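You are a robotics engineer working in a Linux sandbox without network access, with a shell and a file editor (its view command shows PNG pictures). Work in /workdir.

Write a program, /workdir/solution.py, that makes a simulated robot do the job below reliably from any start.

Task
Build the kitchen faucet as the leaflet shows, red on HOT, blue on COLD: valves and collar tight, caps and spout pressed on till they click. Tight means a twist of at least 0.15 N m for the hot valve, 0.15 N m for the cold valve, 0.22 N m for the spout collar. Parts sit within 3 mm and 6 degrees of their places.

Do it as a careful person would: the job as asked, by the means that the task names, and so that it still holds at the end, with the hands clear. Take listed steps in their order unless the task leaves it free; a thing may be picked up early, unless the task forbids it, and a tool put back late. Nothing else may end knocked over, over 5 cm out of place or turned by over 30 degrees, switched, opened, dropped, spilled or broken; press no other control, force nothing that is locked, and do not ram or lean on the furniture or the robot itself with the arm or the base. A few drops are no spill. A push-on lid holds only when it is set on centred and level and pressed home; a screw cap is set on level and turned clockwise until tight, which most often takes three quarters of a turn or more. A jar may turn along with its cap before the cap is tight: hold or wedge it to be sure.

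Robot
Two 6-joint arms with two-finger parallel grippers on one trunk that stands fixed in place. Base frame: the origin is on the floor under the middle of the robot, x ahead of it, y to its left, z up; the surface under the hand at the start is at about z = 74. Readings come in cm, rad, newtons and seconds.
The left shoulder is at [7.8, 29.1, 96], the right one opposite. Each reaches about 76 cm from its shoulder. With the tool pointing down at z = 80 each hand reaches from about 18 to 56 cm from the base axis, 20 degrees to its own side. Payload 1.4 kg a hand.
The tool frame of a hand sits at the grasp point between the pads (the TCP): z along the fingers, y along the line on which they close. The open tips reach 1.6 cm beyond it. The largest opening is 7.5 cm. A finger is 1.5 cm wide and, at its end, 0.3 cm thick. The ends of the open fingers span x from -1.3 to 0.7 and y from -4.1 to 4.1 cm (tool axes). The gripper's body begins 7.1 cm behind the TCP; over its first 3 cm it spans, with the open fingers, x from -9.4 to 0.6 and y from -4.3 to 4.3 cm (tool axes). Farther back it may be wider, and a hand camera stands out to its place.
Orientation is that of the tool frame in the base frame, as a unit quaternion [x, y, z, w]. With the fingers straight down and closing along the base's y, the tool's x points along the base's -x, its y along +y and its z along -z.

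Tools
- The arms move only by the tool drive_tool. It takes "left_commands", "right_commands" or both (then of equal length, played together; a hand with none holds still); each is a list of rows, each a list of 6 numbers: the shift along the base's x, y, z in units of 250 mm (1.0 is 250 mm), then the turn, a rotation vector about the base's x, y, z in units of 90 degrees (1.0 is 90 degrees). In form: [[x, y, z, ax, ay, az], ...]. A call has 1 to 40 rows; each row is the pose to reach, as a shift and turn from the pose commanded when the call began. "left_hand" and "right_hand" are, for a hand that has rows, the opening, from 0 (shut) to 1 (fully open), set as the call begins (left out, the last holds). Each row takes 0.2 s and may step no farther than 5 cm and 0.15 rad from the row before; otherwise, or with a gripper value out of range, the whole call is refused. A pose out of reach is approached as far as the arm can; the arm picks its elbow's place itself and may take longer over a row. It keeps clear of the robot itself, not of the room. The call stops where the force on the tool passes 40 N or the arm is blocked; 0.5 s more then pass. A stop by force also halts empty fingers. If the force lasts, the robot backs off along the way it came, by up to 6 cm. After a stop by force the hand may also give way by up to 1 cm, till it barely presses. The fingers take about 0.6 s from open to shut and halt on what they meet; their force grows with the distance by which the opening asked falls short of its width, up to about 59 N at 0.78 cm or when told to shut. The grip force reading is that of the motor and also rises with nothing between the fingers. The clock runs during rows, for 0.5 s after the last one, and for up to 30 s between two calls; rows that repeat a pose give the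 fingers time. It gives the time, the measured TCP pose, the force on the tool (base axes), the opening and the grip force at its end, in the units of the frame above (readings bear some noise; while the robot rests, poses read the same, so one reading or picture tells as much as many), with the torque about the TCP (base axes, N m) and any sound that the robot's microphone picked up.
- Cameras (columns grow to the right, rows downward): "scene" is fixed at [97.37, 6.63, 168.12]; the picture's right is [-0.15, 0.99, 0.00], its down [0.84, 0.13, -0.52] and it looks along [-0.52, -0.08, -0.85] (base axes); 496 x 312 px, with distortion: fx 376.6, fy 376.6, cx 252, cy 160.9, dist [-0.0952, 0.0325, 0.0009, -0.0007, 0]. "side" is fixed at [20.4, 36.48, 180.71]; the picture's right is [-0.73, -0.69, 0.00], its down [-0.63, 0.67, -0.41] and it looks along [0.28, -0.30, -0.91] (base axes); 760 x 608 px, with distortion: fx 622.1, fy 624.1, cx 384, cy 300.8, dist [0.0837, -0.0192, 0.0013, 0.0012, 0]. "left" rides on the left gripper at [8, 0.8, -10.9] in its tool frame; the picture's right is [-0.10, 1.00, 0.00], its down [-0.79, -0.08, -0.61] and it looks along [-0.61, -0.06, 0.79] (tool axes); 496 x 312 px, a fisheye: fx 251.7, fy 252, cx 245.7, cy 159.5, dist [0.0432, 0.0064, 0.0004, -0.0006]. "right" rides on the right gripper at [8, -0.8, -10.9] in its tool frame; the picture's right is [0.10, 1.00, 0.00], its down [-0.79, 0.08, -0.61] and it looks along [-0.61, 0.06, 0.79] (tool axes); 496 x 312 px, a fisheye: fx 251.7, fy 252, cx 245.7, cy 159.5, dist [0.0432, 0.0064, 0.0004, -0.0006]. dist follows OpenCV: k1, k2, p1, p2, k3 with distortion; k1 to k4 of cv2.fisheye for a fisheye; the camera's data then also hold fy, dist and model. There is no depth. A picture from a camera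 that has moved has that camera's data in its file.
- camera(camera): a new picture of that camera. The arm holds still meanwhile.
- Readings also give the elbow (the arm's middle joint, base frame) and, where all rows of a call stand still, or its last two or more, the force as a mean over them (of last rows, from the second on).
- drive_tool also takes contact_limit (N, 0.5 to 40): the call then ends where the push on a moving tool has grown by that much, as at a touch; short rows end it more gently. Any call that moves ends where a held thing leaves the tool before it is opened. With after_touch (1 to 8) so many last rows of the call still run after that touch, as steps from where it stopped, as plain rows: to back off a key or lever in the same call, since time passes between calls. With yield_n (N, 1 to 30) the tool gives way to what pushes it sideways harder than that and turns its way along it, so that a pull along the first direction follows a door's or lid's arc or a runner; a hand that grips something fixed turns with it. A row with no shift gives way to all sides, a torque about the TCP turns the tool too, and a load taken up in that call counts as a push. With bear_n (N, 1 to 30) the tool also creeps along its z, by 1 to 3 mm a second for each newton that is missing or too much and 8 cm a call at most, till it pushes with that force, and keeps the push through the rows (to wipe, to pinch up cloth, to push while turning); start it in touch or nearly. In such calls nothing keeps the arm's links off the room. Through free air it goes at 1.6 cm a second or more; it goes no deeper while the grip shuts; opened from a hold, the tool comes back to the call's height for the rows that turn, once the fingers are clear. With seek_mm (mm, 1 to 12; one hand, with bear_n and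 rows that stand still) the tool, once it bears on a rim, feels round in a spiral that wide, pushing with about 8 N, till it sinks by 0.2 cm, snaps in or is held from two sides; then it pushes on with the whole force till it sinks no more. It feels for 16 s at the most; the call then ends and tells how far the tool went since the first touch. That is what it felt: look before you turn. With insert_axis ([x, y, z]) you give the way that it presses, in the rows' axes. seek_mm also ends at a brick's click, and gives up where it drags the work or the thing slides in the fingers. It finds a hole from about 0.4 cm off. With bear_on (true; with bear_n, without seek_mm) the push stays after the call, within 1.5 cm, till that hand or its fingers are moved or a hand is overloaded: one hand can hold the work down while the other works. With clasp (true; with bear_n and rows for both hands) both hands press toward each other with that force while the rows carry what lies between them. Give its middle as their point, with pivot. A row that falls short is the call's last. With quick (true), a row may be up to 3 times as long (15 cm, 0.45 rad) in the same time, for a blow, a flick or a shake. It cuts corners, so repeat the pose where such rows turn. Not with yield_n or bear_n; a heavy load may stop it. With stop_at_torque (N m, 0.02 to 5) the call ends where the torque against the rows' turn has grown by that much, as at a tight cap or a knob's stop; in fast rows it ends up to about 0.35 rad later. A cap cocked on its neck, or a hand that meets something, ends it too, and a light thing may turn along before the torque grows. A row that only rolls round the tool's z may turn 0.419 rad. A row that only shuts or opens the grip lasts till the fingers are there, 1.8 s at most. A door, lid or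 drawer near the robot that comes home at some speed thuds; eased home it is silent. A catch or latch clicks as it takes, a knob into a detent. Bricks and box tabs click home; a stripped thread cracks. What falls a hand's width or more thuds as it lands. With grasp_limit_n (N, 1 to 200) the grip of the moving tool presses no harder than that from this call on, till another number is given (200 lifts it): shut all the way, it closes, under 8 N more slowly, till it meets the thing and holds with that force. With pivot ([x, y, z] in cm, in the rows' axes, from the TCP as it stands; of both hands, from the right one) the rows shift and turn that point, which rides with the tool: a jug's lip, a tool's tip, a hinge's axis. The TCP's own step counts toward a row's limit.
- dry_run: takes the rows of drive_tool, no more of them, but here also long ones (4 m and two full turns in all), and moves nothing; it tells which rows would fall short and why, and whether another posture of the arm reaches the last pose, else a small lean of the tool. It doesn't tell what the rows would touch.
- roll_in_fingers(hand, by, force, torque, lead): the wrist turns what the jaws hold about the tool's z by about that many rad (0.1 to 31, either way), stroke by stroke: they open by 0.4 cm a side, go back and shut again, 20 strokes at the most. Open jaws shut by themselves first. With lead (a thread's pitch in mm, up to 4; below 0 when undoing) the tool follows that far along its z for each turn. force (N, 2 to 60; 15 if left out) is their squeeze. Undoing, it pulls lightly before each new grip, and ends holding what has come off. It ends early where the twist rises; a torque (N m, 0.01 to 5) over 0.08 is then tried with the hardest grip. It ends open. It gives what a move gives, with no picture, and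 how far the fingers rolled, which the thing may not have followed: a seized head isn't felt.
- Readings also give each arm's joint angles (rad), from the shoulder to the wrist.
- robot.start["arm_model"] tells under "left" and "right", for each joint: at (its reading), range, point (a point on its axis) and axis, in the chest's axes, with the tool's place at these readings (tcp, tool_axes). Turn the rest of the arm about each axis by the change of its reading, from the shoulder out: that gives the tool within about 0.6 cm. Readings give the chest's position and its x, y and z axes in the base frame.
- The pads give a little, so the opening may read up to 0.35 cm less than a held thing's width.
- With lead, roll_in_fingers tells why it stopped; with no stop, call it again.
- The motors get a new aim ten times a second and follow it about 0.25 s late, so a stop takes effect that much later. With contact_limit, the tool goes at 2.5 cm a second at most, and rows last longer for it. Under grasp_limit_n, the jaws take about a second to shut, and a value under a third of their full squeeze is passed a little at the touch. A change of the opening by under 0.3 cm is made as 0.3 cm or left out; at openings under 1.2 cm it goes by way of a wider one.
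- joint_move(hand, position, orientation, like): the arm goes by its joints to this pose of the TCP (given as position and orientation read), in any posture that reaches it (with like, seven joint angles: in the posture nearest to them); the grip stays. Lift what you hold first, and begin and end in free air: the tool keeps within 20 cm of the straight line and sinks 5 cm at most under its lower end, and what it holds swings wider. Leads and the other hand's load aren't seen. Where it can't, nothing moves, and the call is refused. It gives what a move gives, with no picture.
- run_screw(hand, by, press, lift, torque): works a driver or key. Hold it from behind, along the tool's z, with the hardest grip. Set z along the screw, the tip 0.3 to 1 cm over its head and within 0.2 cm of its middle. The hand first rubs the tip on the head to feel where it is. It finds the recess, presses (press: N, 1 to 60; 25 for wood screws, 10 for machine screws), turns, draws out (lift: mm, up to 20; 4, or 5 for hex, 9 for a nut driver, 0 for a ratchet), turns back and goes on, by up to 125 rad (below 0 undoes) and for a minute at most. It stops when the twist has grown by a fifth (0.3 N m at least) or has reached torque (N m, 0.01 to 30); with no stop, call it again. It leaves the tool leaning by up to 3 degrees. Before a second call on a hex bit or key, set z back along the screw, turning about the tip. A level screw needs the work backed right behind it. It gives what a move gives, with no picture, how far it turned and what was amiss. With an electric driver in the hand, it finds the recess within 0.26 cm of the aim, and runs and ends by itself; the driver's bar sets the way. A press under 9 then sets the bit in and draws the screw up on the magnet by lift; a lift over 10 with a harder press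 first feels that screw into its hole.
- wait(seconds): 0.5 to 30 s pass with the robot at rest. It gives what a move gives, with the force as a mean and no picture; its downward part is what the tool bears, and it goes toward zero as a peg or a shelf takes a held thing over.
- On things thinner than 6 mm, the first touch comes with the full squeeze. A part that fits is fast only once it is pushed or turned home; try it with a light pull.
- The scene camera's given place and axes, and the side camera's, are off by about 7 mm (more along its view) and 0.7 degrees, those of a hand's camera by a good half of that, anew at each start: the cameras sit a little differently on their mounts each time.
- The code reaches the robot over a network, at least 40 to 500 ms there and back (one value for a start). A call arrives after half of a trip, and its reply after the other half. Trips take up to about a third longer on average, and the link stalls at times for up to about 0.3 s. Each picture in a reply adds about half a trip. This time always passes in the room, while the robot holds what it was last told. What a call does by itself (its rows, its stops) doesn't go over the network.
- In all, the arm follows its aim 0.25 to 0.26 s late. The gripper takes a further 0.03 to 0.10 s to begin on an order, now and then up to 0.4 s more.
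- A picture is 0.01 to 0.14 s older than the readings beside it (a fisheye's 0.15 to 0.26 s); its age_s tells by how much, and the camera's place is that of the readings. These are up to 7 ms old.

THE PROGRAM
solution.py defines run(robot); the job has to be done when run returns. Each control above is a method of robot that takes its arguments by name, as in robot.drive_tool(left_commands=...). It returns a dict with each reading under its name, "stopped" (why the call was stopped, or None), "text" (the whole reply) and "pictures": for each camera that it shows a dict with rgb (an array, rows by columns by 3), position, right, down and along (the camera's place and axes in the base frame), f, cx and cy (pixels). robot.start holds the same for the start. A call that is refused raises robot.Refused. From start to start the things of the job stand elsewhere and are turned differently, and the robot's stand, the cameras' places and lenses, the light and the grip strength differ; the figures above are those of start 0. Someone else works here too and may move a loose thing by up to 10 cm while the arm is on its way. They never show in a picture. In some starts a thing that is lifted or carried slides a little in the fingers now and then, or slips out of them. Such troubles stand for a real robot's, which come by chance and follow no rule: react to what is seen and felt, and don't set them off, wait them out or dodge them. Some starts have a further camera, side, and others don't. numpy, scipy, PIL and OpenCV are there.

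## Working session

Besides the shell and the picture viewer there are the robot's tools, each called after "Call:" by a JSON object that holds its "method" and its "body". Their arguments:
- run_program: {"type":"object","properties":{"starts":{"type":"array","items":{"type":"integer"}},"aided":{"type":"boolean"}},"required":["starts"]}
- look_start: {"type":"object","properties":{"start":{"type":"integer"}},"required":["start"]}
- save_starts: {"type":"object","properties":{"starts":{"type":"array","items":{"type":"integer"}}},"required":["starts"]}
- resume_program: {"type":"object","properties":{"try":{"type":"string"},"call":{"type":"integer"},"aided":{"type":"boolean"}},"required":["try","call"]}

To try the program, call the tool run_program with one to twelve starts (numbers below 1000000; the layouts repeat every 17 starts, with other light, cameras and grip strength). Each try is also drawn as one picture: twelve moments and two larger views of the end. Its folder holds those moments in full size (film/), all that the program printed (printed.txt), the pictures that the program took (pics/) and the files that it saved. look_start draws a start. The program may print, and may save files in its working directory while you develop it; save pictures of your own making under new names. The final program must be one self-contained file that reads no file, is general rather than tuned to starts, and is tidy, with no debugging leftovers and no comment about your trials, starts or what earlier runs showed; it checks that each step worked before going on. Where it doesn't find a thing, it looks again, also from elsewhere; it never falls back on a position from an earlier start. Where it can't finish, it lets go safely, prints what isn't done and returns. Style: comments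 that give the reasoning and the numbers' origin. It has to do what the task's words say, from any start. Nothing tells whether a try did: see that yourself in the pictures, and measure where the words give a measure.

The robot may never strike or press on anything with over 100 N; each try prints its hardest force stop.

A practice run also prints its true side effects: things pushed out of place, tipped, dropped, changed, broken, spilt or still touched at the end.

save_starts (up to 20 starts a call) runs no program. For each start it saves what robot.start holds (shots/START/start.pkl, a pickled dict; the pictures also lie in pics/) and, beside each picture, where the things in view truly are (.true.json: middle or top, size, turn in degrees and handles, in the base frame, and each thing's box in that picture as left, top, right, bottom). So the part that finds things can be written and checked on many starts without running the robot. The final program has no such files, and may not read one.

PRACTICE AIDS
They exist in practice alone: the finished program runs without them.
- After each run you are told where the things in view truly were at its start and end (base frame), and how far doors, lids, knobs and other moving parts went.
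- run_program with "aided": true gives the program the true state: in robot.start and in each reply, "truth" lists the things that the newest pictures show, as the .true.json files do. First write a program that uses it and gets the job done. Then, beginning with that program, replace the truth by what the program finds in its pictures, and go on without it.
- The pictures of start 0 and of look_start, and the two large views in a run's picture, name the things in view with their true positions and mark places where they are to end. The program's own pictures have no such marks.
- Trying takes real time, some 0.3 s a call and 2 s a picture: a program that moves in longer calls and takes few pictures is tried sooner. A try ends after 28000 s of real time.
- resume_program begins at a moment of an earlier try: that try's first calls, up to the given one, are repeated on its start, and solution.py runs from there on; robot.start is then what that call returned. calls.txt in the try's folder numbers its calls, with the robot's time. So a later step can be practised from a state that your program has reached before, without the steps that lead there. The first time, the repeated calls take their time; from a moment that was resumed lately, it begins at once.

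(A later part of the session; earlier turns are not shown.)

```bash
cd /workdir && cat src/10_geo.py src/20_arm.py src/30_plan.py
```

```text
import copy
import functools
import itertools
import math
from collections import Counter

import cv2
import numpy as np
from scipy import ndimage
from scipy.optimize import least_squares
from scipy.spatial.transform import Rotation

TABLE = 74.0
UP = np.array([0.0, 0.0, 1.0])
X, Y, Z = 0, 1, 2


# ------------------------------------------------------------------ poses
# A pose is a 4 x 4 matrix. Most helpers also take stacks of them.

def unit(v):
    v = np.asarray(v, float)
    return v / (np.linalg.norm(v, axis=-1, keepdims=True) + 1e-12)


def shift(x=0.0, y=0.0, z=0.0):
    x, y, z = np.broadcast_arrays(x, y, z)
    T = np.tile(np.eye(4), x.shape + (1, 1))
    T[..., 0, 3], T[..., 1, 3], T[..., 2, 3] = x, y, z
    return T


def spin(axis, angle):
    angle = np.asarray(angle, float)
    T = np.tile(np.eye(4), angle.shape + (1, 1))
    i, j = (axis + 1) % 3, (axis + 2) % 3
    T[..., i, i] = T[..., j, j] = np.cos(angle)
    T[..., j, i], T[..., i, j] = np.sin(angle), -np.sin(angle)
    return T


def frame(position, rotvec=(0.0, 0.0, 0.0)):
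    T = shift(*position)
    T[:3, :3] = cv2.Rodrigues(np.array(rotvec, float))[0]
    return T


def place_of(T):
    return T[..., :3, 3]


def rotvec_between(A, B):
    """The turn, about the base's axes, that takes pose A to pose B."""
    return Rotation.from_matrix(B[..., :3, :3] @ np.swapaxes(A[..., :3, :3], -1, -2)).as_rotvec()


def angle_between(A, B):
    return np.arccos(np.clip(((A[..., :3, :3] * B[..., :3, :3]).sum((-1, -2)) - 1) / 2, -1, 1))


def inverse(T):
    return np.linalg.inv(T)


def carry(T, points):
    """Points given in frame T, in the frame that T is given in."""
    return np.asarray(points, float) @ np.swapaxes(T[..., :3, :3], -1, -2) + (
        T[:3, 3] if T.ndim == 2 else T[..., None, :3, 3])


def moved(T, step, rotvec=(0.0, 0.0, 0.0)):
    """Pose T shifted along, and turned in place about, the base's axes."""
    return frame(place_of(T) + step, rotvec) @ shift(*-place_of(T)) @ T


def raised(T, height):
    return shift(z=height) @ T


def backed(T, way):
    """Tool pose T drawn back along its fingers."""
    return T @ shift(z=-way)


def wrap(angle, period=2 * math.pi):
    return (angle + period / 2) % period - period / 2


def heading(v):
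    return math.atan2(v[1], v[0])


def distance(a, b):
    return float(np.linalg.norm(np.asarray(a, float) - b))


DOWN = np.diag([-1.0, 1.0, -1.0, 1.0])


def pointing(azimuth, tilt):
    """Tool with its fingers down, leaning by tilt toward azimuth, camera on the other side."""
    return spin(Z, azimuth) @ spin(Y, -np.asarray(tilt, float)) @ DOWN


# ------------------------------------------------------------------ arm geometry
# Lengths and ranges are those of robot.start["arm_model"], without its dummy joint.

SIDES = {"left": 1.0, "right": -1.0}
JOINT_RANGE = np.array([[-2.583, 3.019], [-1.536, 2.059], [0.035, 3.054],
                        [-1.536, 1.536], [0.035, 3.107], [-2.059, 2.059]])
UPPER_ARM, FOREARM, FOREARM_BEND = 26.4, math.hypot(24.5, 6.0), math.atan2(6.0, 24.5)
WRIST_LINK = 7.4
WRIST_TO_TCP = np.array([4.4, 0.0, 16.63])


def arm_base(side):
    return np.array([6.0, 30.0 * side, 96.0])


def forearm_link(side, q):
    """Frame of the forearm, at the elbow."""
    return (shift(*arm_base(side)) @ spin(Z, -side * q[..., 0]) @ shift(2.0) @ spin(Y, q[..., 1])
            @ shift(z=UPPER_ARM) @ spin(Y, q[..., 2] - math.pi / 2))


def wrist_link(side, q):
    """Frame of the link between the wrist's pitch and yaw joints, at the yaw joint."""
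    return forearm_link(side, q) @ shift(24.5, 0.0, 6.0) @ spin(Y, q[..., 3] - math.pi / 2) @ shift(z=-WRIST_LINK)


def forward(side, q):
    return (wrist_link(side, q) @ spin(X, side * (q[..., 4] - math.pi / 2))
            @ spin(Z, side * q[..., 5]) @ DOWN @ shift(*WRIST_TO_TCP))


def solve_joints(side, T):
    """Elbow-up joint angles for tool pose T, and how many cm the arm could still stretch."""
    wrist = place_of(T) - T[..., :3, :3] @ WRIST_TO_TCP - arm_base(side)
    azimuth = np.arctan2(wrist[..., 1], wrist[..., 0])
    hand = spin(Z, -azimuth) @ T @ DOWN
    yaw = -np.arcsin(np.clip(hand[..., 1, 2], -1, 1))
    pitch = np.arctan2(hand[..., 0, 2], hand[..., 2, 2])
    rest = spin(X, -yaw) @ spin(Y, -pitch) @ hand
    roll = np.arctan2(rest[..., 1, 0], rest[..., 0, 0])
    out = np.hypot(wrist[..., 0], wrist[..., 1]) - 2.0 + WRIST_LINK * np.sin(pitch)
    up = wrist[..., 2] + WRIST_LINK * np.cos(pitch)
    span = np.hypot(out, up)
    bend = np.arccos(np.clip((span ** 2 - UPPER_ARM ** 2 - FOREARM ** 2) / (2 * UPPER_ARM * FOREARM), -1, 1))
    shoulder = np.arctan2(out, up) - np.arctan2(FOREARM * np.sin(bend), UPPER_ARM + FOREARM * np.cos(bend))
    elbow = bend + FOREARM_BEND
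    q = np.stack([-side * azimuth, shoulder, elbow, pitch - shoulder - elbow + math.pi,
                  side * yaw + math.pi / 2, side * roll], -1)
    return q, UPPER_ARM + FOREARM - span


# ------------------------------------------------------------------ moving an arm

FULL_OPENING = 7.5
# Set-up errors of an arm, as one vector: joint zero offsets (degrees), sag of the joints
# under the arm's weight (degrees at full lever), shift (cm) and turn (degrees) of its camera.
OFFSETS, SAG, CAMERA_SHIFT, CAMERA_TURN = slice(0, 6), slice(6, 10), slice(10, 13), slice(13, 16)
ERROR_SPREAD = np.r_[[1.5] * 6, [0.4] * 4, 0.25, 0.25, 0.45, [0.4] * 3]


def joint_errors(q, errors):
    """True minus read joint angles."""
    upper = q[..., 1]
    fore = upper + q[..., 2] - math.pi / 2
    hand = fore + q[..., 3] - math.pi / 2
    # Horizontal levers (cm) of the three links, weighted by the mass that each joint bears.
    r1, r2, r3 = UPPER_ARM * np.sin(upper), 24.5 * np.cos(fore) + 6 * np.sin(fore), -12 * np.sin(hand)
    load = np.stack([(r1 + 0.7 * r2 + 0.3 * r3) / 30, (r2 + 0.5 * r3) / 25, r3 / 12,
                     np.cos(q[..., 4]) * np.cos(hand)], -1)
    degrees = errors[OFFSETS] + np.zeros_like(q)
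    degrees[..., 1:5] += errors[SAG] * load
    return np.radians(degrees)


class Rig:
    """Makes the robot's calls and keeps its latest readings."""

    def __init__(self, robot):
        self.robot, self.readings, self.clicks = robot, robot.start, 0

    def call(self, name, **arguments):
        reply = getattr(self.robot, name)(**arguments)
        if "clock" in reply:
            self.readings = reply
        self.clicks += any("heard" in line and ("snap" in line or "click" in line) for line in reply["text"].splitlines())
        return reply


class Arm:
    """One arm. Its methods take and give true poses; the readings' errors are dealt with here."""

    def __init__(self, rig, name):
        self.rig, self.name, self.side = rig, name, SIDES[name]
        self.errors, self.fingertips = np.zeros(len(ERROR_SPREAD)), None
        self.aim = self.read_pose()          # the pose last commanded, as the robot reckons it
        self.opening = self.width
        self.held = None                     # the part in the hand, with its pose in the tool frame
        camera = rig.robot.start["pictures"][name]
        axes = np.array([camera["right"], camera["down"], camera["along"]], float).T
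        self.given_mount = inverse(self.aim) @ frame(camera["position"], Rotation.from_matrix(axes).as_rotvec())

    def reading(self, what):
        return self.rig.readings[f"{self.name}_{what}"]

    def read_pose(self):
        return frame(self.reading("position"), Rotation.from_quat(self.reading("orientation")).as_rotvec())

    def to_true(self, T):
        q = solve_joints(self.side, T)[0]
        return forward(self.side, q + joint_errors(q, self.errors))

    def to_read(self, T):
        q = solve_joints(self.side, T)[0]
        return forward(self.side, q - joint_errors(q, self.errors))

    @property
    def pose(self):
        return self.to_true(self.read_pose())

    @property
    def mount(self):
        """The camera's pose in the tool frame."""
        return self.given_mount @ frame(self.errors[CAMERA_SHIFT], np.radians(self.errors[CAMERA_TURN]))

    @property
    def width(self):
        return self.reading("gripper_width")

    def holding(self):
        """The held part, where it is in the room."""
        return Thing(self.held.shape, self.pose @ self.held.pose)

    def room(self, T):
        """How far (rad) poses are from the arm's limits; 10 cm of stretch count as one rad."""
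        q, stretch = solve_joints(self.side, T)
        q = q - joint_errors(q, self.errors)
        inside = np.minimum(q - JOINT_RANGE[:, 0], JOINT_RANGE[:, 1] - q).min(-1)
        return np.minimum(inside, stretch / 10)

    def rows(self, poses):
        steps = (place_of(poses) - place_of(self.aim)) / 25
        return np.c_[steps, rotvec_between(self.aim, poses) / (math.pi / 2)].tolist()

    def send(self, poses, opening=None, **how):
        """One drive_tool call through these read poses. Tells whether it got to the last."""
        how[f"{self.name}_commands"] = self.rows(poses)
        if opening is not None:
            self.opening = min(opening, FULL_OPENING)
            how[f"{self.name}_hand"] = self.opening / FULL_OPENING
        reply = self.rig.call("drive_tool", **how)
        arrived = not reply["stopped"] and "out of reach" not in reply["text"]
        # After a stop or a call that feels its way, the robot goes on from where it is.
        self.aim = poses[-1] if arrived and "bear_n" not in how else self.read_pose()
        return arrived

    def drive(self, goals, step=3.0, turn=0.12, rest=0, **how):
        """Go through the true poses in straight lines, by step cm and turn rad a row at most."""
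        poses, last = [], self.aim
        for goal in self.to_read(np.reshape(goals, (-1, 4, 4))):
            way, about = place_of(goal) - place_of(last), rotvec_between(last, goal)
            count = max(1, math.ceil(max(np.linalg.norm(way) / step, np.linalg.norm(about) / turn)))
            poses += [moved(last, way * k / count, about * k / count) for k in range(1, count + 1)]
            last = goal
        poses = np.array(poses + [last] * rest)
        while len(poses):
            # A row's turn is counted from the call's start, so keep that under half a turn.
            too_far = np.linalg.norm(rotvec_between(self.aim, poses[:40]), axis=1) > 2.8
            count = int(np.argmax(too_far)) if too_far.any() else 40
            if not self.send(poses[:count], **how):
                return False
            poses = poses[count:]
        return True

    def hold_still(self, rows, **how):
        return self.send(np.tile(self.aim, (rows, 1, 1)), **how)

    def nudge(self, way, about=(0.0, 0.0, 0.0), **how):
        """Move from the commanded pose, so that the joints' lag is kept as it is."""
        return self.drive(moved(self.to_true(self.aim), way, about), **how)

    def settle(self, goal, within=0.07):
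        """The soft joints stop a millimetre or more off their aim: take that out."""
        for _ in range(4):
            way, about = place_of(goal) - place_of(self.pose), rotvec_between(self.pose, goal)
            if np.linalg.norm(way) < within and np.linalg.norm(about) < 0.012:
                break
            self.nudge(0.8 * way, 0.8 * about)


# ------------------------------------------------------------------ keeping clear

class Solid:
    """A box, or a cylinder round its z, given by the pose of its middle and its half sizes."""

    def __init__(self, pose, half, is_round=False):
        self.pose, self.half, self.is_round = pose, np.array(half, float), is_round

    def beyond(self, points):
        """How far the points lie outside along each of its axes."""
        x, y, z = np.abs(self.pose[:3, :3].T @ points.reshape(-1, 3).T - (place_of(self.pose) @ self.pose[:3, :3])[:, None])
        x, y = (np.sqrt(x * x + y * y), 0 * y) if self.is_round else (x, y)
        return [(way - half).reshape(points.shape[:-1]) for way, half in zip((x, y, z), self.half)]

    def gap(self, points):
        x, y, z = self.beyond(points)
        return np.sqrt(sum(np.maximum(way, 0) ** 2 for way in (x, y, z))) + np.minimum(np.maximum(np.maximum(x, y), z), 0)

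    def contains(self, points):
        x, y, z = self.beyond(points)
        return (x < -0.05) & (y < -0.05) & (z < -0.05)

    def edges(self, eye, spacing):
        return np.zeros((0, 12))


def block(pose, half_x, half_y, low, high):
    return Solid(pose @ shift(z=(low + high) / 2), (half_x, half_y, (high - low) / 2))


def drum(pose, radius, low, high):
    return Solid(pose @ shift(z=(low + high) / 2), (radius, radius, (high - low) / 2), True)


def placed(pose, solids):
    """Copies of the solids, carried by pose; none if there is no pose."""
    return [] if pose is None else [Solid(pose @ solid.pose, solid.half, solid.is_round) for solid in solids]


# The shelf that the arms stand on, and their shoulders, as the fixed cameras show them.
# The robot refuses to come within about 2 cm of the shelf.
PLATFORM = block(shift(3.5), 11.8, 44.0, 80.2, 86.1)
TRUNK = [Solid(PLATFORM.pose, PLATFORM.half + 1.5)] + [drum(shift(6.0, 30.0 * side), 6.0, 86.0, 104.0) for side in (-1, 1)]

# A finger is a triangular plate, as the hand's own camera shows it. Rows: tool z, x of its far
# edge, and how far its inner and its outer face lie beyond the pad (cm).
FINGER = np.array([[1.57, -0.41, 0.0, 0.27], [0.6, -1.26, 0.0, 0.45], [-0.45, -2.23, 0.04, 0.65],
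                   [-1.2, -2.93, 0.09, 0.79], [-2.7, -4.33, 0.2, 1.44], [-4.5, -7.5, 0.3, 2.22],
                   [-5.3, -10.0, 0.3, 2.42], [-6.2, -10.0, 0.3, 2.43]])
FINGER_NEAR_EDGE = 0.67
TIP = FINGER[0, 0]


def hand_shape(side, opening):
    """The gripper as groups of balls (x, y, z, radius) in its tool frame: tips, fingers, body, camera."""
    rows = []
    for z, far, _, thick in FINGER:
        across = np.linspace(far, FINGER_NEAR_EDGE, 2 + int(-far / 1.6))
        rows.append([(x, sign * (opening / 2 + thick), z, 0) for x in across for sign in (-1, 1)]
                    + [(x, sign * opening / 2, z, 0) for x in across[[0, -1]] for sign in (-1, 1)])
    body = [(x, y, -8.3, 1.3) for x in np.linspace(-8.4, -0.6, 5) for y in (-3.1, -1, 1, 3.1)]
    motor = [(-4.4, 0, z, 3.0) for z in (-11, -14, -17, -20)]
    camera = [(x, 0.4 * side, -12, 0.6) for x in (0, 2, 4, 6)] + [(8.7, 0.8 * side, -11.8, 1.7)]
    return [np.array(group, float) for group in (rows[0], rows[1], sum(rows[2:5], []), sum(rows[5:], body), motor, camera)]


WRIST_BALLS = np.array([[3.0, 0, 0, 3.4], [6.0, 0, 0, 3.4], [4.0, 0, 4.0, 3.4], [0, 0, 7.4, 4.5]])
FOREARM_BALLS = np.array([[0.0, 0, 0, 4.5]] + [[x, 0, 6.0, 3.5] for x in (6, 10, 14, 18, 22)])


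def arm_solids(side, tool):
    """An arm at this tool pose as an obstacle, with the 2 cm that the robot keeps between its arms."""
    q = solve_joints(side, tool)[0]
    return [block(tool @ shift(-3.0), 6.0, 6.5, -7.0, 3.0), block(tool @ shift(0.5), 12.0, 6.3, -15.0, -5.0),
            drum(tool @ shift(-4.4), 5.0, -25.0, -7.0), block(wrist_link(side, q) @ shift(2.5), 9.0, 5.5, -5.5, 13.0),
            block(forearm_link(side, q) @ shift(11.0), 17.0, 5.5, -2.0, 11.5)]


def gaps(arm, poses, opening, solids, load=None):
    """Least distance, up to 3 cm, of the arm and its load (balls in the tool frame) to each solid, at each pose.

    The fingers' ends are meant to come close to things, so their distances count severalfold."""
    q = solve_joints(arm.side, poses)[0]
    groups = [(poses, balls, scale) for balls, scale in zip(hand_shape(arm.side, opening), (3.5, 2, 1, 1, 1, 1))]
    groups += [(wrist_link(arm.side, q), WRIST_BALLS, 1), (forearm_link(arm.side, q), FOREARM_BALLS, 1)]
    groups += [] if load is None else [(poses, load, 1)]
    result = np.full((len(poses), len(solids)), 3.0)
    for frames, balls, scale in groups:
        middle = balls[:, :3].mean(0)
        size = (np.linalg.norm(balls[:, :3] - middle, axis=1) + balls[:, 3]).max()
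        middles = carry(frames, [middle])[:, 0]
        for k, solid in enumerate(solids):
            near = solid.gap(middles) < size + 3 / scale
            if near.any():
                gap = (solid.gap(carry(frames[near], balls[:, :3])) - balls[:, 3]).min(1)
                result[near, k] = np.minimum(result[near, k], gap * scale)
    return result


def strain(arm, poses, opening, solids, margin=1.2):
    """What speaks against each pose: 0 if all is margin away, some units if tight, infinite if out of reach."""
    room = arm.room(poses)
    cost = np.full(room.shape, np.inf)
    able = room > 0.04
    gap = gaps(arm, poses[able], opening, solids)
    cost[able] = ((np.maximum(margin - gap, 0) ** 2).sum(1) + 20 * np.maximum(0.3 - gap, 0).sum(1)
                  + 10 * np.maximum(0.3 - room[able], 0) ** 2)
    return cost


def route(arm, start, goal, solids, load=None):
    """Poses from start to goal: up, across by the joints and down, as low as is clear.

    Where that isn't enough the arm is drawn in as well. Also tells how much room is lacking (cm)."""
    def joints_at(T, height, reach):
        out = place_of(T)[:2] - arm_base(arm.side)[:2]
        inward = -unit(out) * max(0.0, np.linalg.norm(out) - reach)
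        q = solve_joints(arm.side, shift(*inward, max(0.0, height - T[2, 3])) @ T)[0]
        return np.clip(q, JOINT_RANGE[:, 0] + 0.06, JOINT_RANGE[:, 1] - 0.06)

    ends = solve_joints(arm.side, np.array([start, goal]))[0]
    best = None
    for reach, height in [(reach, height) for reach in (99, 40, 28) for height in (0, 85, 89, 93, 98, 104, 112)]:
        corners = [ends[0], joints_at(start, height, reach), joints_at(goal, height, reach), ends[1]]
        legs = [np.linspace(a, b, 2 + int(np.abs(b - a).max() / 0.04))[1:] for a, b in zip(corners, corners[1:])]
        poses = forward(arm.side, np.concatenate(legs))
        gap = gaps(arm, np.r_[poses, [start, goal]], arm.opening, solids, load)
        # The ends may be tight; the need for room grows with the distance from them.
        needs = [np.minimum(tight, 0.5) + 0.3 * (np.linalg.norm(place_of(poses) - place_of(T), axis=1)
                                                 + 10 * angle_between(T, poses))[:, None] for T, tight in zip((start, goal), gap[-2:])]
        lack = (np.minimum(np.minimum(*needs), 2.2) - gap[:-2]).max()
        if best is None or lack < best[1] - 0.1:
            best = poses, lack
        if lack < 0.1:
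            break
    return thinned(start, best[0]), best[1]


def thinned(start, poses):
    """Leave out poses while the steps stay under 3.4 cm and 0.135 rad, which one row can do."""
    kept, last = [], start
    for pose, following in zip(poses, poses[1:]):
        if distance(place_of(last), place_of(following)) > 3.4 or angle_between(last, following) > 0.135:
            kept.append(pose)
            last = pose
    return np.array(kept + [poses[-1]])
```

```bash
cd /workdir && cat src/40_see.py src/45_fit.py
```

```text
# ------------------------------------------------------------------ pictures

CAMERA_PITCH = math.radians(37.6)    # the hand cameras look this far off the fingers' direction
TOP, WOOD, BRASS, RED, BLUE, BLACK, PALE = range(7)     # materials; PALE is chrome, paper or wall


def ramp(x, low, high):
    return np.clip((x - low) / (high - low), 0, 1)


def sample(image, pixels):
    """The image's values at these pixels; 0 outside of it. Bytes stand for shares from 0 to 1."""
    shape = pixels.shape[:-1] + image.shape[2:]
    if not pixels.size:
        return np.zeros(shape, np.float32)
    grid = pixels.astype(np.float32).reshape(-1, pixels.shape[-2], 2)
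    values = cv2.remap(image, grid[..., 0], grid[..., 1], cv2.INTER_LINEAR).reshape(shape)
    return values / np.float32(255) if image.dtype == np.uint8 else values


class Picture:
    """A picture of a hand camera, with where that camera was."""

    def __init__(self, arm, data):
        self.arm, self.opening, self.read_tool = arm, arm.width, arm.read_pose()
        self.rgb = np.asarray(data["rgb"])
        self.focal, self.middle = np.array([data["f"], data["fy"]]), np.array([data["cx"], data["cy"]])
        self.lens = np.asarray(data["dist"], float)
        self.reckon()

    @property
    def smooth(self):
        return cv2.GaussianBlur(self.rgb.astype(np.float32), (0, 0), 0.6)

    def reckon(self):
        """Work out the camera's pose from the arm's readings; play is how good that is (cm)."""
        self.put(self.arm.to_true(self.read_tool) @ self.arm.mount, 0.12)
        self.free, self.plain = self.hand_masks()

    def put(self, pose, play):
        self.pose, self.play, self.tool = pose, play, pose @ inverse(self.arm.mount)
        self.own_hand = [Fingers(self.opening, self.tool)]

    def project(self, points):
        """Pixels of points, by OpenCV's fisheye model."""
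        local = (points - place_of(self.pose)) @ self.pose[:3, :3]
        off_axis = np.hypot(local[..., 0], local[..., 1]) + 1e-9
        angle = np.arctan2(off_axis, local[..., 2])
        bent = angle * np.polyval(np.r_[self.lens[::-1], 1.0], np.minimum(angle, 1.4) ** 2)
        return self.middle + self.focal * local[..., :2] * (bent / off_axis)[..., None]

    def hand_masks(self):
        """Two masks: 0 where the hand's own fingers and body are, and 0 where their edges are."""
        free, plain = np.full((2,) + self.rgb.shape[:2], 255, np.uint8)
        body = [(FINGER_NEAR_EDGE, y, -6.0) for y in np.linspace(-7, 7, 8)] + [(6, 7, -9), (6, -7, -9)]
        outlines = [np.round(self.project(carry(self.tool, piece))).astype(np.int32)
                    for piece in [body] + Fingers(self.opening).outlines]
        for outline in outlines:
            cv2.fillPoly(free, [outline], 0.0)
        cv2.polylines(cv2.fillPoly(plain, outlines[:1], 0.0), outlines, False, 0.0)
        return [cv2.erode(mask, np.ones((size, size)), borderValue=0) for mask, size in ((free, 5), (plain, 3))]

    def materials(self):
        """How much each pixel looks like each material.

        Ratios of the colour channels don't change in shadows, and taken against those of the
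        blue table they don't change with the camera's colour cast either."""
        logs = np.log(self.smooth + 4)
        warm = logs[..., 0] - logs[..., 2]
        green = logs[..., 1] - (logs[..., 0] + logs[..., 2]) / 2
        light = logs.mean(2)
        seen = self.free > 0
        table = seen & (warm < np.percentile(warm[seen], 3) + 0.15)
        warm, green, light = (c - np.median(c[table]) for c in (warm, green, light))
        coloured = ramp(warm, 0.5, 0.9)
        brass = ramp(green, 0.1, 0.25) * coloured
        red = ramp(-green, 0.2, 0.45) * ramp(warm, 0.3, 0.7)
        blue = ramp(-warm, 0.25, 0.55)
        black = ramp(-light, 0.6, 1.1) * (1 - np.maximum(coloured, blue))
        top = (1 - ramp(np.abs(warm), 0.1, 0.25)) * (1 - black) * (1 - ramp(light, 0.35, 0.6))
        wood = coloured * (1 - np.maximum(brass, red))
        pale = ramp(1 - top - black - blue - cv2.dilate(coloured, np.ones((3, 3))), 0, 1) * ramp(light, -0.5, -0.1)
        return (255 * np.dstack([top, wood, brass, red, blue, black, pale])).astype(np.uint8)


def viewpoint(arm, target, azimuth, slant, away):
    """Tool poses whose camera sees target from that side, slant off the vertical and away cm off.

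    The target comes into the picture's upper part, which the fingers leave free."""
    tool = pointing(azimuth, slant - CAMERA_PITCH + 0.38)
    camera = target - away * pointing(azimuth, slant)[..., :3, 2]
    return shift(*np.moveaxis(camera - place_of(tool @ arm.mount), -1, 0)) @ tool


# ------------------------------------------------------------------ fitting shapes to pictures

BORE, MIRROR = 7, 8      # two more: the dark inside of a hole, and chrome that shows the table when upright
# Typical colours, of which only the differences count. An edge of chrome may go either way.
TINTS = np.array([[85, 105, 112], [150, 115, 65], [170, 125, 30], [150, 30, 35], [30, 50, 130],
                  [25, 25, 25]], float)


def contrast(inner, outer):
    """The colour step to expect across an edge, as a unit vector; zero if any will do."""
    if BORE in (inner, outer) or BLACK in (inner, outer):
        return np.full(3, (outer in (BORE, BLACK)) - float(inner in (BORE, BLACK))) / math.sqrt(3)
    if max(inner, outer) >= PALE:
        return np.zeros(3)
    step = TINTS[inner] - TINTS[outer]
    return unit(step - step.mean())


def edge_rows(points, along, outward, cue):
    return np.hstack(np.broadcast_arrays(points, along, outward, cue))


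def carried_edges(pose, rows):
    return np.c_[carry(pose, rows[:, :3]), rows[:, 3:6] @ pose[:3, :3].T, rows[:, 6:9] @ pose[:3, :3].T, rows[:, 9:]]


class Lathe:
    """A piece that is round about its z. Its outline runs from the foot outward, up and inward;
    each corner (radius, height, material) names the material up to the next. The first and
    the last corner make no rim."""

    def __init__(self, outline, pose=np.eye(4)):
        self.pose = pose
        self.corners, self.materials = np.array([c[:2] for c in outline], float), [c[2] for c in outline[:-1]]
        steps = np.diff(self.corners, axis=0)
        self.normals = unit(np.c_[steps[:, 1], -steps[:, 0]])
        self.low = self.corners[:, 1].min() - 0.1
        closed = np.r_[self.corners, [(self.corners[:, 0].min(), z) for z in self.corners[[-1, 0], 1]]]
        cells = np.round((closed - [0, self.low]) / 0.04).astype(np.int32)
        section = np.zeros(cells.max(0)[::-1] + 3, np.uint8)
        self.section = cv2.erode(cv2.fillPoly(section, [cells], 1), np.ones((3, 3))) > 0

    def contains(self, points):
        local = (points - place_of(self.pose)) @ self.pose[:3, :3]
        row = np.clip((local[..., 2] - self.low) / 0.04 + 0.5, 0, self.section.shape[0] - 1)
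        column = np.minimum(np.hypot(local[..., 0], local[..., 1]) / 0.04 + 0.5, self.section.shape[1] - 1)
        return self.section[row.astype(int), column.astype(int)]

    def material_at(self, points):
        """The material of the outline's outermost band at each point's height."""
        height = ((points - place_of(self.pose)) @ self.pose[:3, 2])[:, None]
        (r, low), high = self.corners[:-1].T, self.corners[1:, 1]
        return np.array(self.materials)[(r * (height >= low) * (height < high)).argmax(1)]

    def edges(self, eye, spacing):
        """Rows of point, direction, outward side and colour step, for the edges that face the eye."""
        eye = (eye - place_of(self.pose)) @ self.pose[:3, :3]
        rows = [np.zeros((0, 12))]
        for k, (r, z) in enumerate(self.corners[:-1]):
            normal, material = self.normals[k], self.materials[k]
            # The two lines along which the band after this corner is seen edge-on.
            cosine = (r - normal[1] * (eye[2] - z) / (normal[0] + 1e-9)) / (math.hypot(*eye[:2]) + 1e-9)
            if normal[0] > 0.05 and abs(cosine) < 0.98 and material != BORE:
                dr, dz = self.corners[k + 1] - self.corners[k]
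                count = round(math.hypot(dr, dz) / spacing)
                share = (np.arange(count)[:, None] + 0.5) / max(count, 1)
                for angle in heading(eye) + math.acos(cosine) * np.array([-1, 1]):
                    out = np.array([math.cos(angle), math.sin(angle), 0])
                    rows.append(edge_rows((r + share * dr) * out + (z + share * dz) * UP, dr * out + dz * UP,
                                          normal[0] * out + normal[1] * UP, contrast(material, TOP)))
            if k > 0 and r > 0:
                angle = np.linspace(0, 2 * math.pi, max(6, round(2 * math.pi * r / spacing)), endpoint=False)
                out = np.c_[np.cos(angle), np.sin(angle), 0 * angle]
                points, along = r * out + z * UP, np.cross(UP, out)
                before, after = (n[0] * out + n[1] * UP for n in self.normals[k - 1:k + 1])
                below, above = (((eye - points) * n).sum(1) > 0 for n in (before, after))
                earlier = self.materials[k - 1]
                behind = BORE if BORE in (earlier, material) else TOP
                onward = np.cross(after, along)
                for seen, outward, cue in ((below & above, onward, contrast(earlier, material)),
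                                           (below & ~above, after, contrast(earlier, behind)),
                                           (above & ~below, before, contrast(material, behind))):
                    rows.append(edge_rows(points, along, outward, cue)[seen])
        return carried_edges(self.pose, np.concatenate(rows))


class Prism:
    """An upright piece with flat sides; its corners are given anticlockwise."""

    def __init__(self, corners, low, high, material):
        self.corners, self.low, self.high, self.material = np.c_[corners, np.zeros(len(corners))], low, high, material
        self.sides = np.roll(self.corners, -1, 0) - self.corners
        self.normals = unit(np.cross(self.sides, UP))

    def contains(self, points):
        inside = (points @ self.normals.T < (self.corners * self.normals).sum(1) - 0.05).all(-1)
        return inside & (points[..., 2] > self.low + 0.05) & (points[..., 2] < self.high - 0.05)

    def material_at(self, points):
        return np.full(len(points), self.material)

    def edges(self, eye, spacing):
        rows = []
        for k, (corner, side, normal) in enumerate(zip(self.corners, self.sides, self.normals)):
            low, high = corner + self.low * UP, corner + self.high * UP
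            for start, way, other in ((low, side, -UP), (high, side, UP), (low, high - low, self.normals[k - 1])):
                facing = int((eye - start) @ normal > 0) + int((eye - start) @ other > 0)
                count = round(np.linalg.norm(way) / spacing / 1.5)
                if facing and count:
                    points = start + (np.arange(count)[:, None] + 0.5) / count * way
                    rows.append(edge_rows(points, way, normal + other, contrast(self.material, TOP) * (facing == 1)))
        return np.concatenate(rows)


class Bend:
    """A chrome tube bent to half a circle, which stands over its middle in the x-z plane."""

    def __init__(self, middle, radius, thickness):
        self.middle, self.radius, self.thickness = np.array(middle, float), radius, thickness

    def contains(self, points):
        x, y, z = np.moveaxis(points - self.middle, -1, 0)
        return (z > 0) & (np.hypot(np.hypot(x, z) - self.radius, y) < self.thickness - 0.05)

    def material_at(self, points):
        return np.full(len(points), PALE)

    def edges(self, eye, spacing):
        angle = np.linspace(0, math.pi, round(math.pi * self.radius / spacing))
        out = np.c_[np.cos(angle), 0 * angle, np.sin(angle)]
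        core, along = self.middle + self.radius * out, np.cross(out, [0, 1, 0])
        aside = unit(np.cross(along, eye - core))
        toward = np.cross(aside, along)
        lean = self.thickness / ((eye - core) * toward).sum(1, keepdims=True)
        sides = [sign * aside * np.sqrt(np.maximum(1 - lean ** 2, 0)) + lean * toward for sign in (-1, 1)]
        return np.concatenate([edge_rows(core + self.thickness * side, along, side, np.zeros(3)) for side in sides])


class Fingers:
    """A hand's two fingers at this opening, with the body behind them."""

    def __init__(self, opening, pose=np.eye(4)):
        self.opening, self.pose = opening, pose
        z, far, inner, outer = FINGER.T
        outline = np.r_[np.c_[far, inner, z][::-1], np.c_[0 * z + FINGER_NEAR_EDGE, outer, z]]
        self.outlines = [(outline + [0, opening / 2, 0]) * [1, sign, 1] for sign in (1, -1)]

    def contains(self, points):
        x, y, z = np.moveaxis((points - place_of(self.pose)) @ self.pose[:3, :3], -1, 0)
        far, inner, outer = (np.interp(-z, -FINGER[:, 0], column) for column in FINGER.T[1:])
        inner = np.where(z > FINGER[-1, 0], inner + 0.05, -FULL_OPENING)
        return ((z < TIP - 0.05) & (z > -22) & (x > far + 0.05) & (x < FINGER_NEAR_EDGE - 0.05)
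                & (np.abs(y) > inner + self.opening / 2) & (np.abs(y) < self.opening / 2 + outer - 0.05))

    def edges(self, eye, spacing):
        """Their outline as the hand's own camera sees it."""
        rows = []
        for sign, outline in zip((1, -1), self.outlines):
            for start, end in zip(outline[3:], outline[4:]):
                count = math.ceil(distance(start, end) / spacing)
                points = start + (np.arange(count)[:, None] + 0.5) / count * (end - start)
                rows.append(edge_rows(points, end - start, sign * np.cross(eye - start, end - start), contrast(BLACK, TOP)))
        return np.concatenate(rows)


def hidden(eye, points, pieces):
    """Which points have one of the pieces between them and the eye."""
    reach = np.linalg.norm(eye - points, axis=-1)[..., None, None]
    steps = np.minimum(np.geomspace(0.15, 30, 36)[:, None], reach)
    along = points[..., None, :] + steps * unit(eye - points)[..., None, :]
    return np.any([piece.contains(along).any(-1) for piece in pieces], axis=0) & (len(pieces) > 0)


def edges_near(picture, pieces, pose, pivot, width, others):
    """For the shape's visible edges: how far across each the picture's three best edges lie
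    (pixels, within width), how clear they are (0 to 1), and how they move with the pivot."""
    eye = place_of(picture.pose)
    local_eye = carry(inverse(pose), eye)
    spacing = 3.0 * distance(eye, place_of(pivot)) / picture.focal[0]
    rows = np.concatenate([piece.edges(local_eye, spacing) for piece in pieces])
    points, cue = carry(pose, rows[:, :3]), rows[:, 9:]
    pixels = picture.project(points)
    seen = sample(picture.plain, pixels) > 0.99
    seen[seen] = ~(hidden(local_eye, rows[seen, :3], pieces) | hidden(eye, points[seen], list(others) + picture.own_hand))
    if not seen.any():
        return np.zeros((0, 3)), np.zeros((0, 3)), np.zeros((0, 6))
    rows, points, cue, pixels = rows[seen], points[seen], cue[seen], pixels[seen]
    slope = (picture.project(points[:, None] + 0.01 * np.eye(3)) - pixels[:, None]) / 0.01
    along = unit(np.einsum("ni,nij->nj", rows[:, 3:6] @ pose[:3, :3].T, slope))
    across = along[:, ::-1] * [1, -1]
    pull = np.einsum("nij,nj->ni", slope, across)
    side = np.sign((pull * (rows[:, 6:9] @ pose[:3, :3].T)).sum(1))[:, None]
    across, pull = across * side, pull * side

    # Two lines of samples cross each edge: their sum shows steps across it, their difference
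    # shows steps along it, which belong to something else.
    offsets = np.arange(-width - 1.5, width + 1.6, 0.5)
    line = pixels[:, None] + offsets[:, None] * across[:, None]
    one, two = sample(picture.smooth, np.array([line - along[:, None], line + along[:, None]]))
    level = (one + two)[:, 2:-2].mean(-1) / 2 + 20
    step, askew = ((one + two)[:, :-4] - (one + two)[:, 4:]) / 2, (one - two)[:, 2:-2]
    by_cue = cue.any(1)[:, None]
    step, askew = (np.where(by_cue, 1.5 * (v * cue[:, None]).sum(-1), np.linalg.norm(v, axis=-1)) for v in (step, askew))
    clear = np.maximum(step - np.abs(askew), 0) / level * (sample(picture.plain, line[:, 2:-2]) > 0.5)
    before, peak, after = step[:, :-2], step[:, 1:-1], step[:, 2:]
    clear = np.where((peak > before) & (peak >= after), clear[:, 1:-1], 0)
    where = offsets[3:-3] + 0.25 * np.clip((before - after) / np.minimum(before - 2 * peak + after, -1e-6), -1, 1)
    best = np.argsort(-clear / (1 + (offsets[3:-3] / width) ** 2), axis=1)[:, :3]
    where, clear = np.take_along_axis(where, best, 1), np.take_along_axis(clear, best, 1)
    motion = np.c_[pull @ pivot[:3, :3], np.cross(points - place_of(pivot), pull) @ pivot[:3, :3]]
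    return where, clear ** 2 / (clear ** 2 + 0.15 ** 2), motion


def offset(A, B):
    """Shift and turn from pose A to pose B, in A's axes."""
    return np.concatenate([place_of(B) - place_of(A), rotvec_between(A, B)], -1) @ np.kron(np.eye(2), A[:3, :3])


class Fit:
    """The pose at which a thing's edges lie best on those in a picture.

    The thing may be off by about spread: three shifts (cm) along and three turns (rad) about the
    axes of pivot. Afterwards, support is the share of its edges that were found, count how many
    were in view, and doubt the covariance of the pivot's pose."""

    def __init__(self, thing, picture, pivot, spread, others=()):
        self.picture, self.pose, self.pivot, self.support, self.count = picture, thing.pose, pivot, 0.0, 0
        ray = (place_of(pivot) - place_of(picture.pose)) @ pivot[:3, :3]
        pixel = np.linalg.norm(ray) / picture.focal[0]
        wide = np.clip(2.5 * (spread[:3].max() + 2 * spread[3:5].max()) / pixel, 3, 14)
        # The first round starts from many poses, since any edge nearby can trap a single one.
        for width, tries, blurs in ((wide, 60, np.geomspace(wide / 3, 0.8, 7)), (4, 1, (1.5, 1, 0.8, 0.7)),
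                                    (2.5, 1, (0.7, 0.6, 0.6))):
            where, clear, motion = edges_near(picture, thing.shape.pieces, self.pose, self.pivot, width, others)
            if len(where) < 8:
                self.support = 0.0
                return
            so_far = offset(pivot, self.pivot)
            moves = np.random.default_rng(0).normal(size=(tries, 6)) * spread * (np.arange(tries) > 0)[:, None]
            for blur in blurs:
                match = clear * np.exp(-0.5 * ((where - (moves @ motion.T)[..., None]) / blur) ** 2)
                aim, weight = where[np.arange(len(where)), match.argmax(-1)], 0.5 * match.max(-1) / blur ** 2
                sureness = (motion.T * weight[:, None]) @ motion
                pull = (weight * aim) @ motion - so_far / spread ** 2
                moves = np.linalg.solve(sureness + np.diag(spread ** -2), pull[..., None])[..., 0]
            match = (clear * np.exp(-0.5 * ((where - (moves @ motion.T)[..., None]) / 0.8) ** 2)).max(-1)
            best = np.argmax(match.sum(1) - (((moves + so_far) / spread) ** 2).sum(1))
            self.pivot = self.pivot @ frame(moves[best, :3], moves[best, 3:])
            self.pose = self.pivot @ inverse(pivot) @ thing.pose
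            self.support, self.count = match[best].mean(), len(where)
        # A third of a pixel of bias in the outline spoils the distance and lean of a small thing.
        bias = pixel / 3 / thing.shape.size
        self.doubt = np.linalg.inv(sureness[best] + 0.1 * np.eye(6)) + np.diag(np.repeat([picture.play, bias + 0.002], 3) ** 2)
        self.doubt[:3, :3] += np.outer(ray, ray) * bias ** 2


class Shape:
    """Pieces that belong together, with the middle and the radius of the whole."""

    def __init__(self, pieces, middle, size):
        self.pieces, self.middle, self.size = pieces, np.array(middle, float), size


class Thing:
    """A shape at some pose. It can serve as a piece of a larger shape."""

    def __init__(self, shape, pose):
        self.shape, self.pose, self.fits = shape, pose, []
        self.support = self.rating = 0.0

    @property
    def middle(self):
        return carry(self.pose, self.shape.middle)

    def contains(self, points):
        inside = (points - self.middle) ** 2 @ np.ones(3) < (self.shape.size + 0.3) ** 2
        local = carry(inverse(self.pose), points[inside])
        inside[inside] = np.any([piece.contains(local) for piece in self.shape.pieces], axis=0)
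        return inside

    def edges(self, eye, spacing):
        eye = carry(inverse(self.pose), eye)
        return carried_edges(self.pose, np.concatenate([piece.edges(eye, spacing) for piece in self.shape.pieces]))

    def fit(self, picture, shifts, turns, others=()):
        return Fit(self, picture, shift(*self.middle), spread_of(shifts, turns), others)

    def located(self, pictures, spread, others=(), pivot=None):
        """The thing at the pose that suits all pictures, each counted by what it is sure of."""
        pivot = shift(*self.middle) if pivot is None else pivot
        thing = self
        for leeway in (spread, np.minimum(spread, spread_of(0.15, 0.05))):
            fits = [Fit(thing, picture, thing.pose @ inverse(self.pose) @ pivot, leeway, others) for picture in pictures]
            fits = [fit for fit in fits if fit.support > 0]
            total, pull = np.diag(spread ** -2), np.zeros(6)
            for fit in fits:
                weight = np.linalg.inv(fit.doubt) * (fit.support / max(f.support for f in fits)) ** 4
                total, pull = total + weight, pull + weight @ offset(pivot, fit.pivot)
            move = np.linalg.solve(total, pull)
            thing = Thing(self.shape, pivot @ frame(move[:3], move[3:]) @ inverse(pivot) @ self.pose)
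        thing.fits = fits
        thing.support = sum(fit.support * fit.count for fit in fits) / (sum(fit.count for fit in fits) + 5)
        return thing


def spread_of(shifts, turns):
    return np.r_[np.broadcast_to(shifts, 3), np.broadcast_to(turns, 3)]


# ------------------------------------------------------------------ searching the table

CELL = 0.25


class Overview:
    """What the pictures show together at each place and height over a part of the table."""

    def __init__(self, pictures, low, high, cell=CELL, ground=None, trust=lambda eye, points: 1.0):
        """Heights count from ground(places) if that is given, else from the floor.
        trust(eye, points) tells how much a picture from there says about these points."""
        self.pictures, self.trust, self.cell, self.layers = pictures, trust, cell, {}
        self.grid = np.stack(np.meshgrid(*[np.arange(a, b, cell) for a, b in zip(low, high)], indexing="ij"), -1)
        self.ground = ground(self.grid) if ground else np.zeros(self.grid.shape[:2])

    def layer(self, height):
        """Each material's share at this height, near pictures counting most; 0 where none shows it."""
        if height not in self.layers:
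            points = np.dstack([self.grid, self.ground + height])
            total, weights = np.zeros(points.shape[:2] + (PALE + 1,), np.float32), np.full(points.shape[:2], 0.03)
            for picture in self.pictures:
                # Weights change slowly, so every fourth cell will do for them.
                eye, few = place_of(picture.pose), points[2::4, 2::4]
                coarse = (30 / np.linalg.norm(few - eye, axis=-1)) ** 3 * sample(np.full_like(picture.free, 255), picture.project(few))
                coarse[coarse <= 0.1] = 0
                coarse[coarse > 0.1] *= self.trust(eye, few[coarse > 0.1])
                weight = cv2.resize(coarse, points.shape[1::-1])
                seen = weight > 0.02
                pixels = np.full(points.shape[:2] + (2,), -9.0)
                pixels[seen] = picture.project(points[seen])
                weight = (weight * sample(picture.free, pixels)).astype(np.float32)
                total += sample(picture.materials, pixels) * weight[..., None]
                weights += weight
            self.layers[height] = (total / weights[..., None]).astype(np.float32)
        return self.layers[height]

    def match(self, pattern, yaw):
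        """Score of a pattern (rows of x, y, height, material, weight) laid on each place."""
        cells = np.round(pattern[:, :2] @ spin(Z, yaw)[:2, :2].T / self.cell).astype(int)
        reach, score = np.abs(cells).max(), 0
        for height, material in np.unique(pattern[:, 2:4], axis=0):
            mine = (pattern[:, 2] == height) & (pattern[:, 3] == material)
            kernel = np.zeros((2 * reach + 1,) * 2, np.float32)
            np.add.at(kernel, tuple((cells[mine] + reach).T), pattern[mine, 4])
            layer = np.ascontiguousarray(self.layer(height)[..., int(material)])
            score = score + cv2.filter2D(layer, -1, kernel, borderType=cv2.BORDER_CONSTANT)
        return score

    def best(self, pattern, yaws, allowed, least):
        """The pose on the floor of the pattern's best place, if it scores at least that."""
        scores = np.where(allowed, [self.match(pattern, yaw) for yaw in yaws], -np.inf)
        k, i, j = np.unravel_index(scores.argmax(), scores.shape)
        return shift(*self.grid[i, j]) @ spin(Z, yaws[k]) if scores[k, i, j] >= least else None


def patch(half_x, half_y, height, material, weight, at=(0.0, 0.0), hole=(0.0, 0.0)):
    """Pattern rows for a rectangle, or a frame round a hole, whose weights add up to weight."""
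    x, y = (v.ravel() for v in np.meshgrid(np.arange(-half_x, half_x + 0.01, CELL), np.arange(-half_y, half_y + 0.01, CELL)))
    kept = (np.abs(x) >= hole[0]) | (np.abs(y) >= hole[1])
    return np.stack(np.broadcast_arrays(x[kept] + at[0], y[kept] + at[1], height, material, weight / kept.sum()), -1)
```

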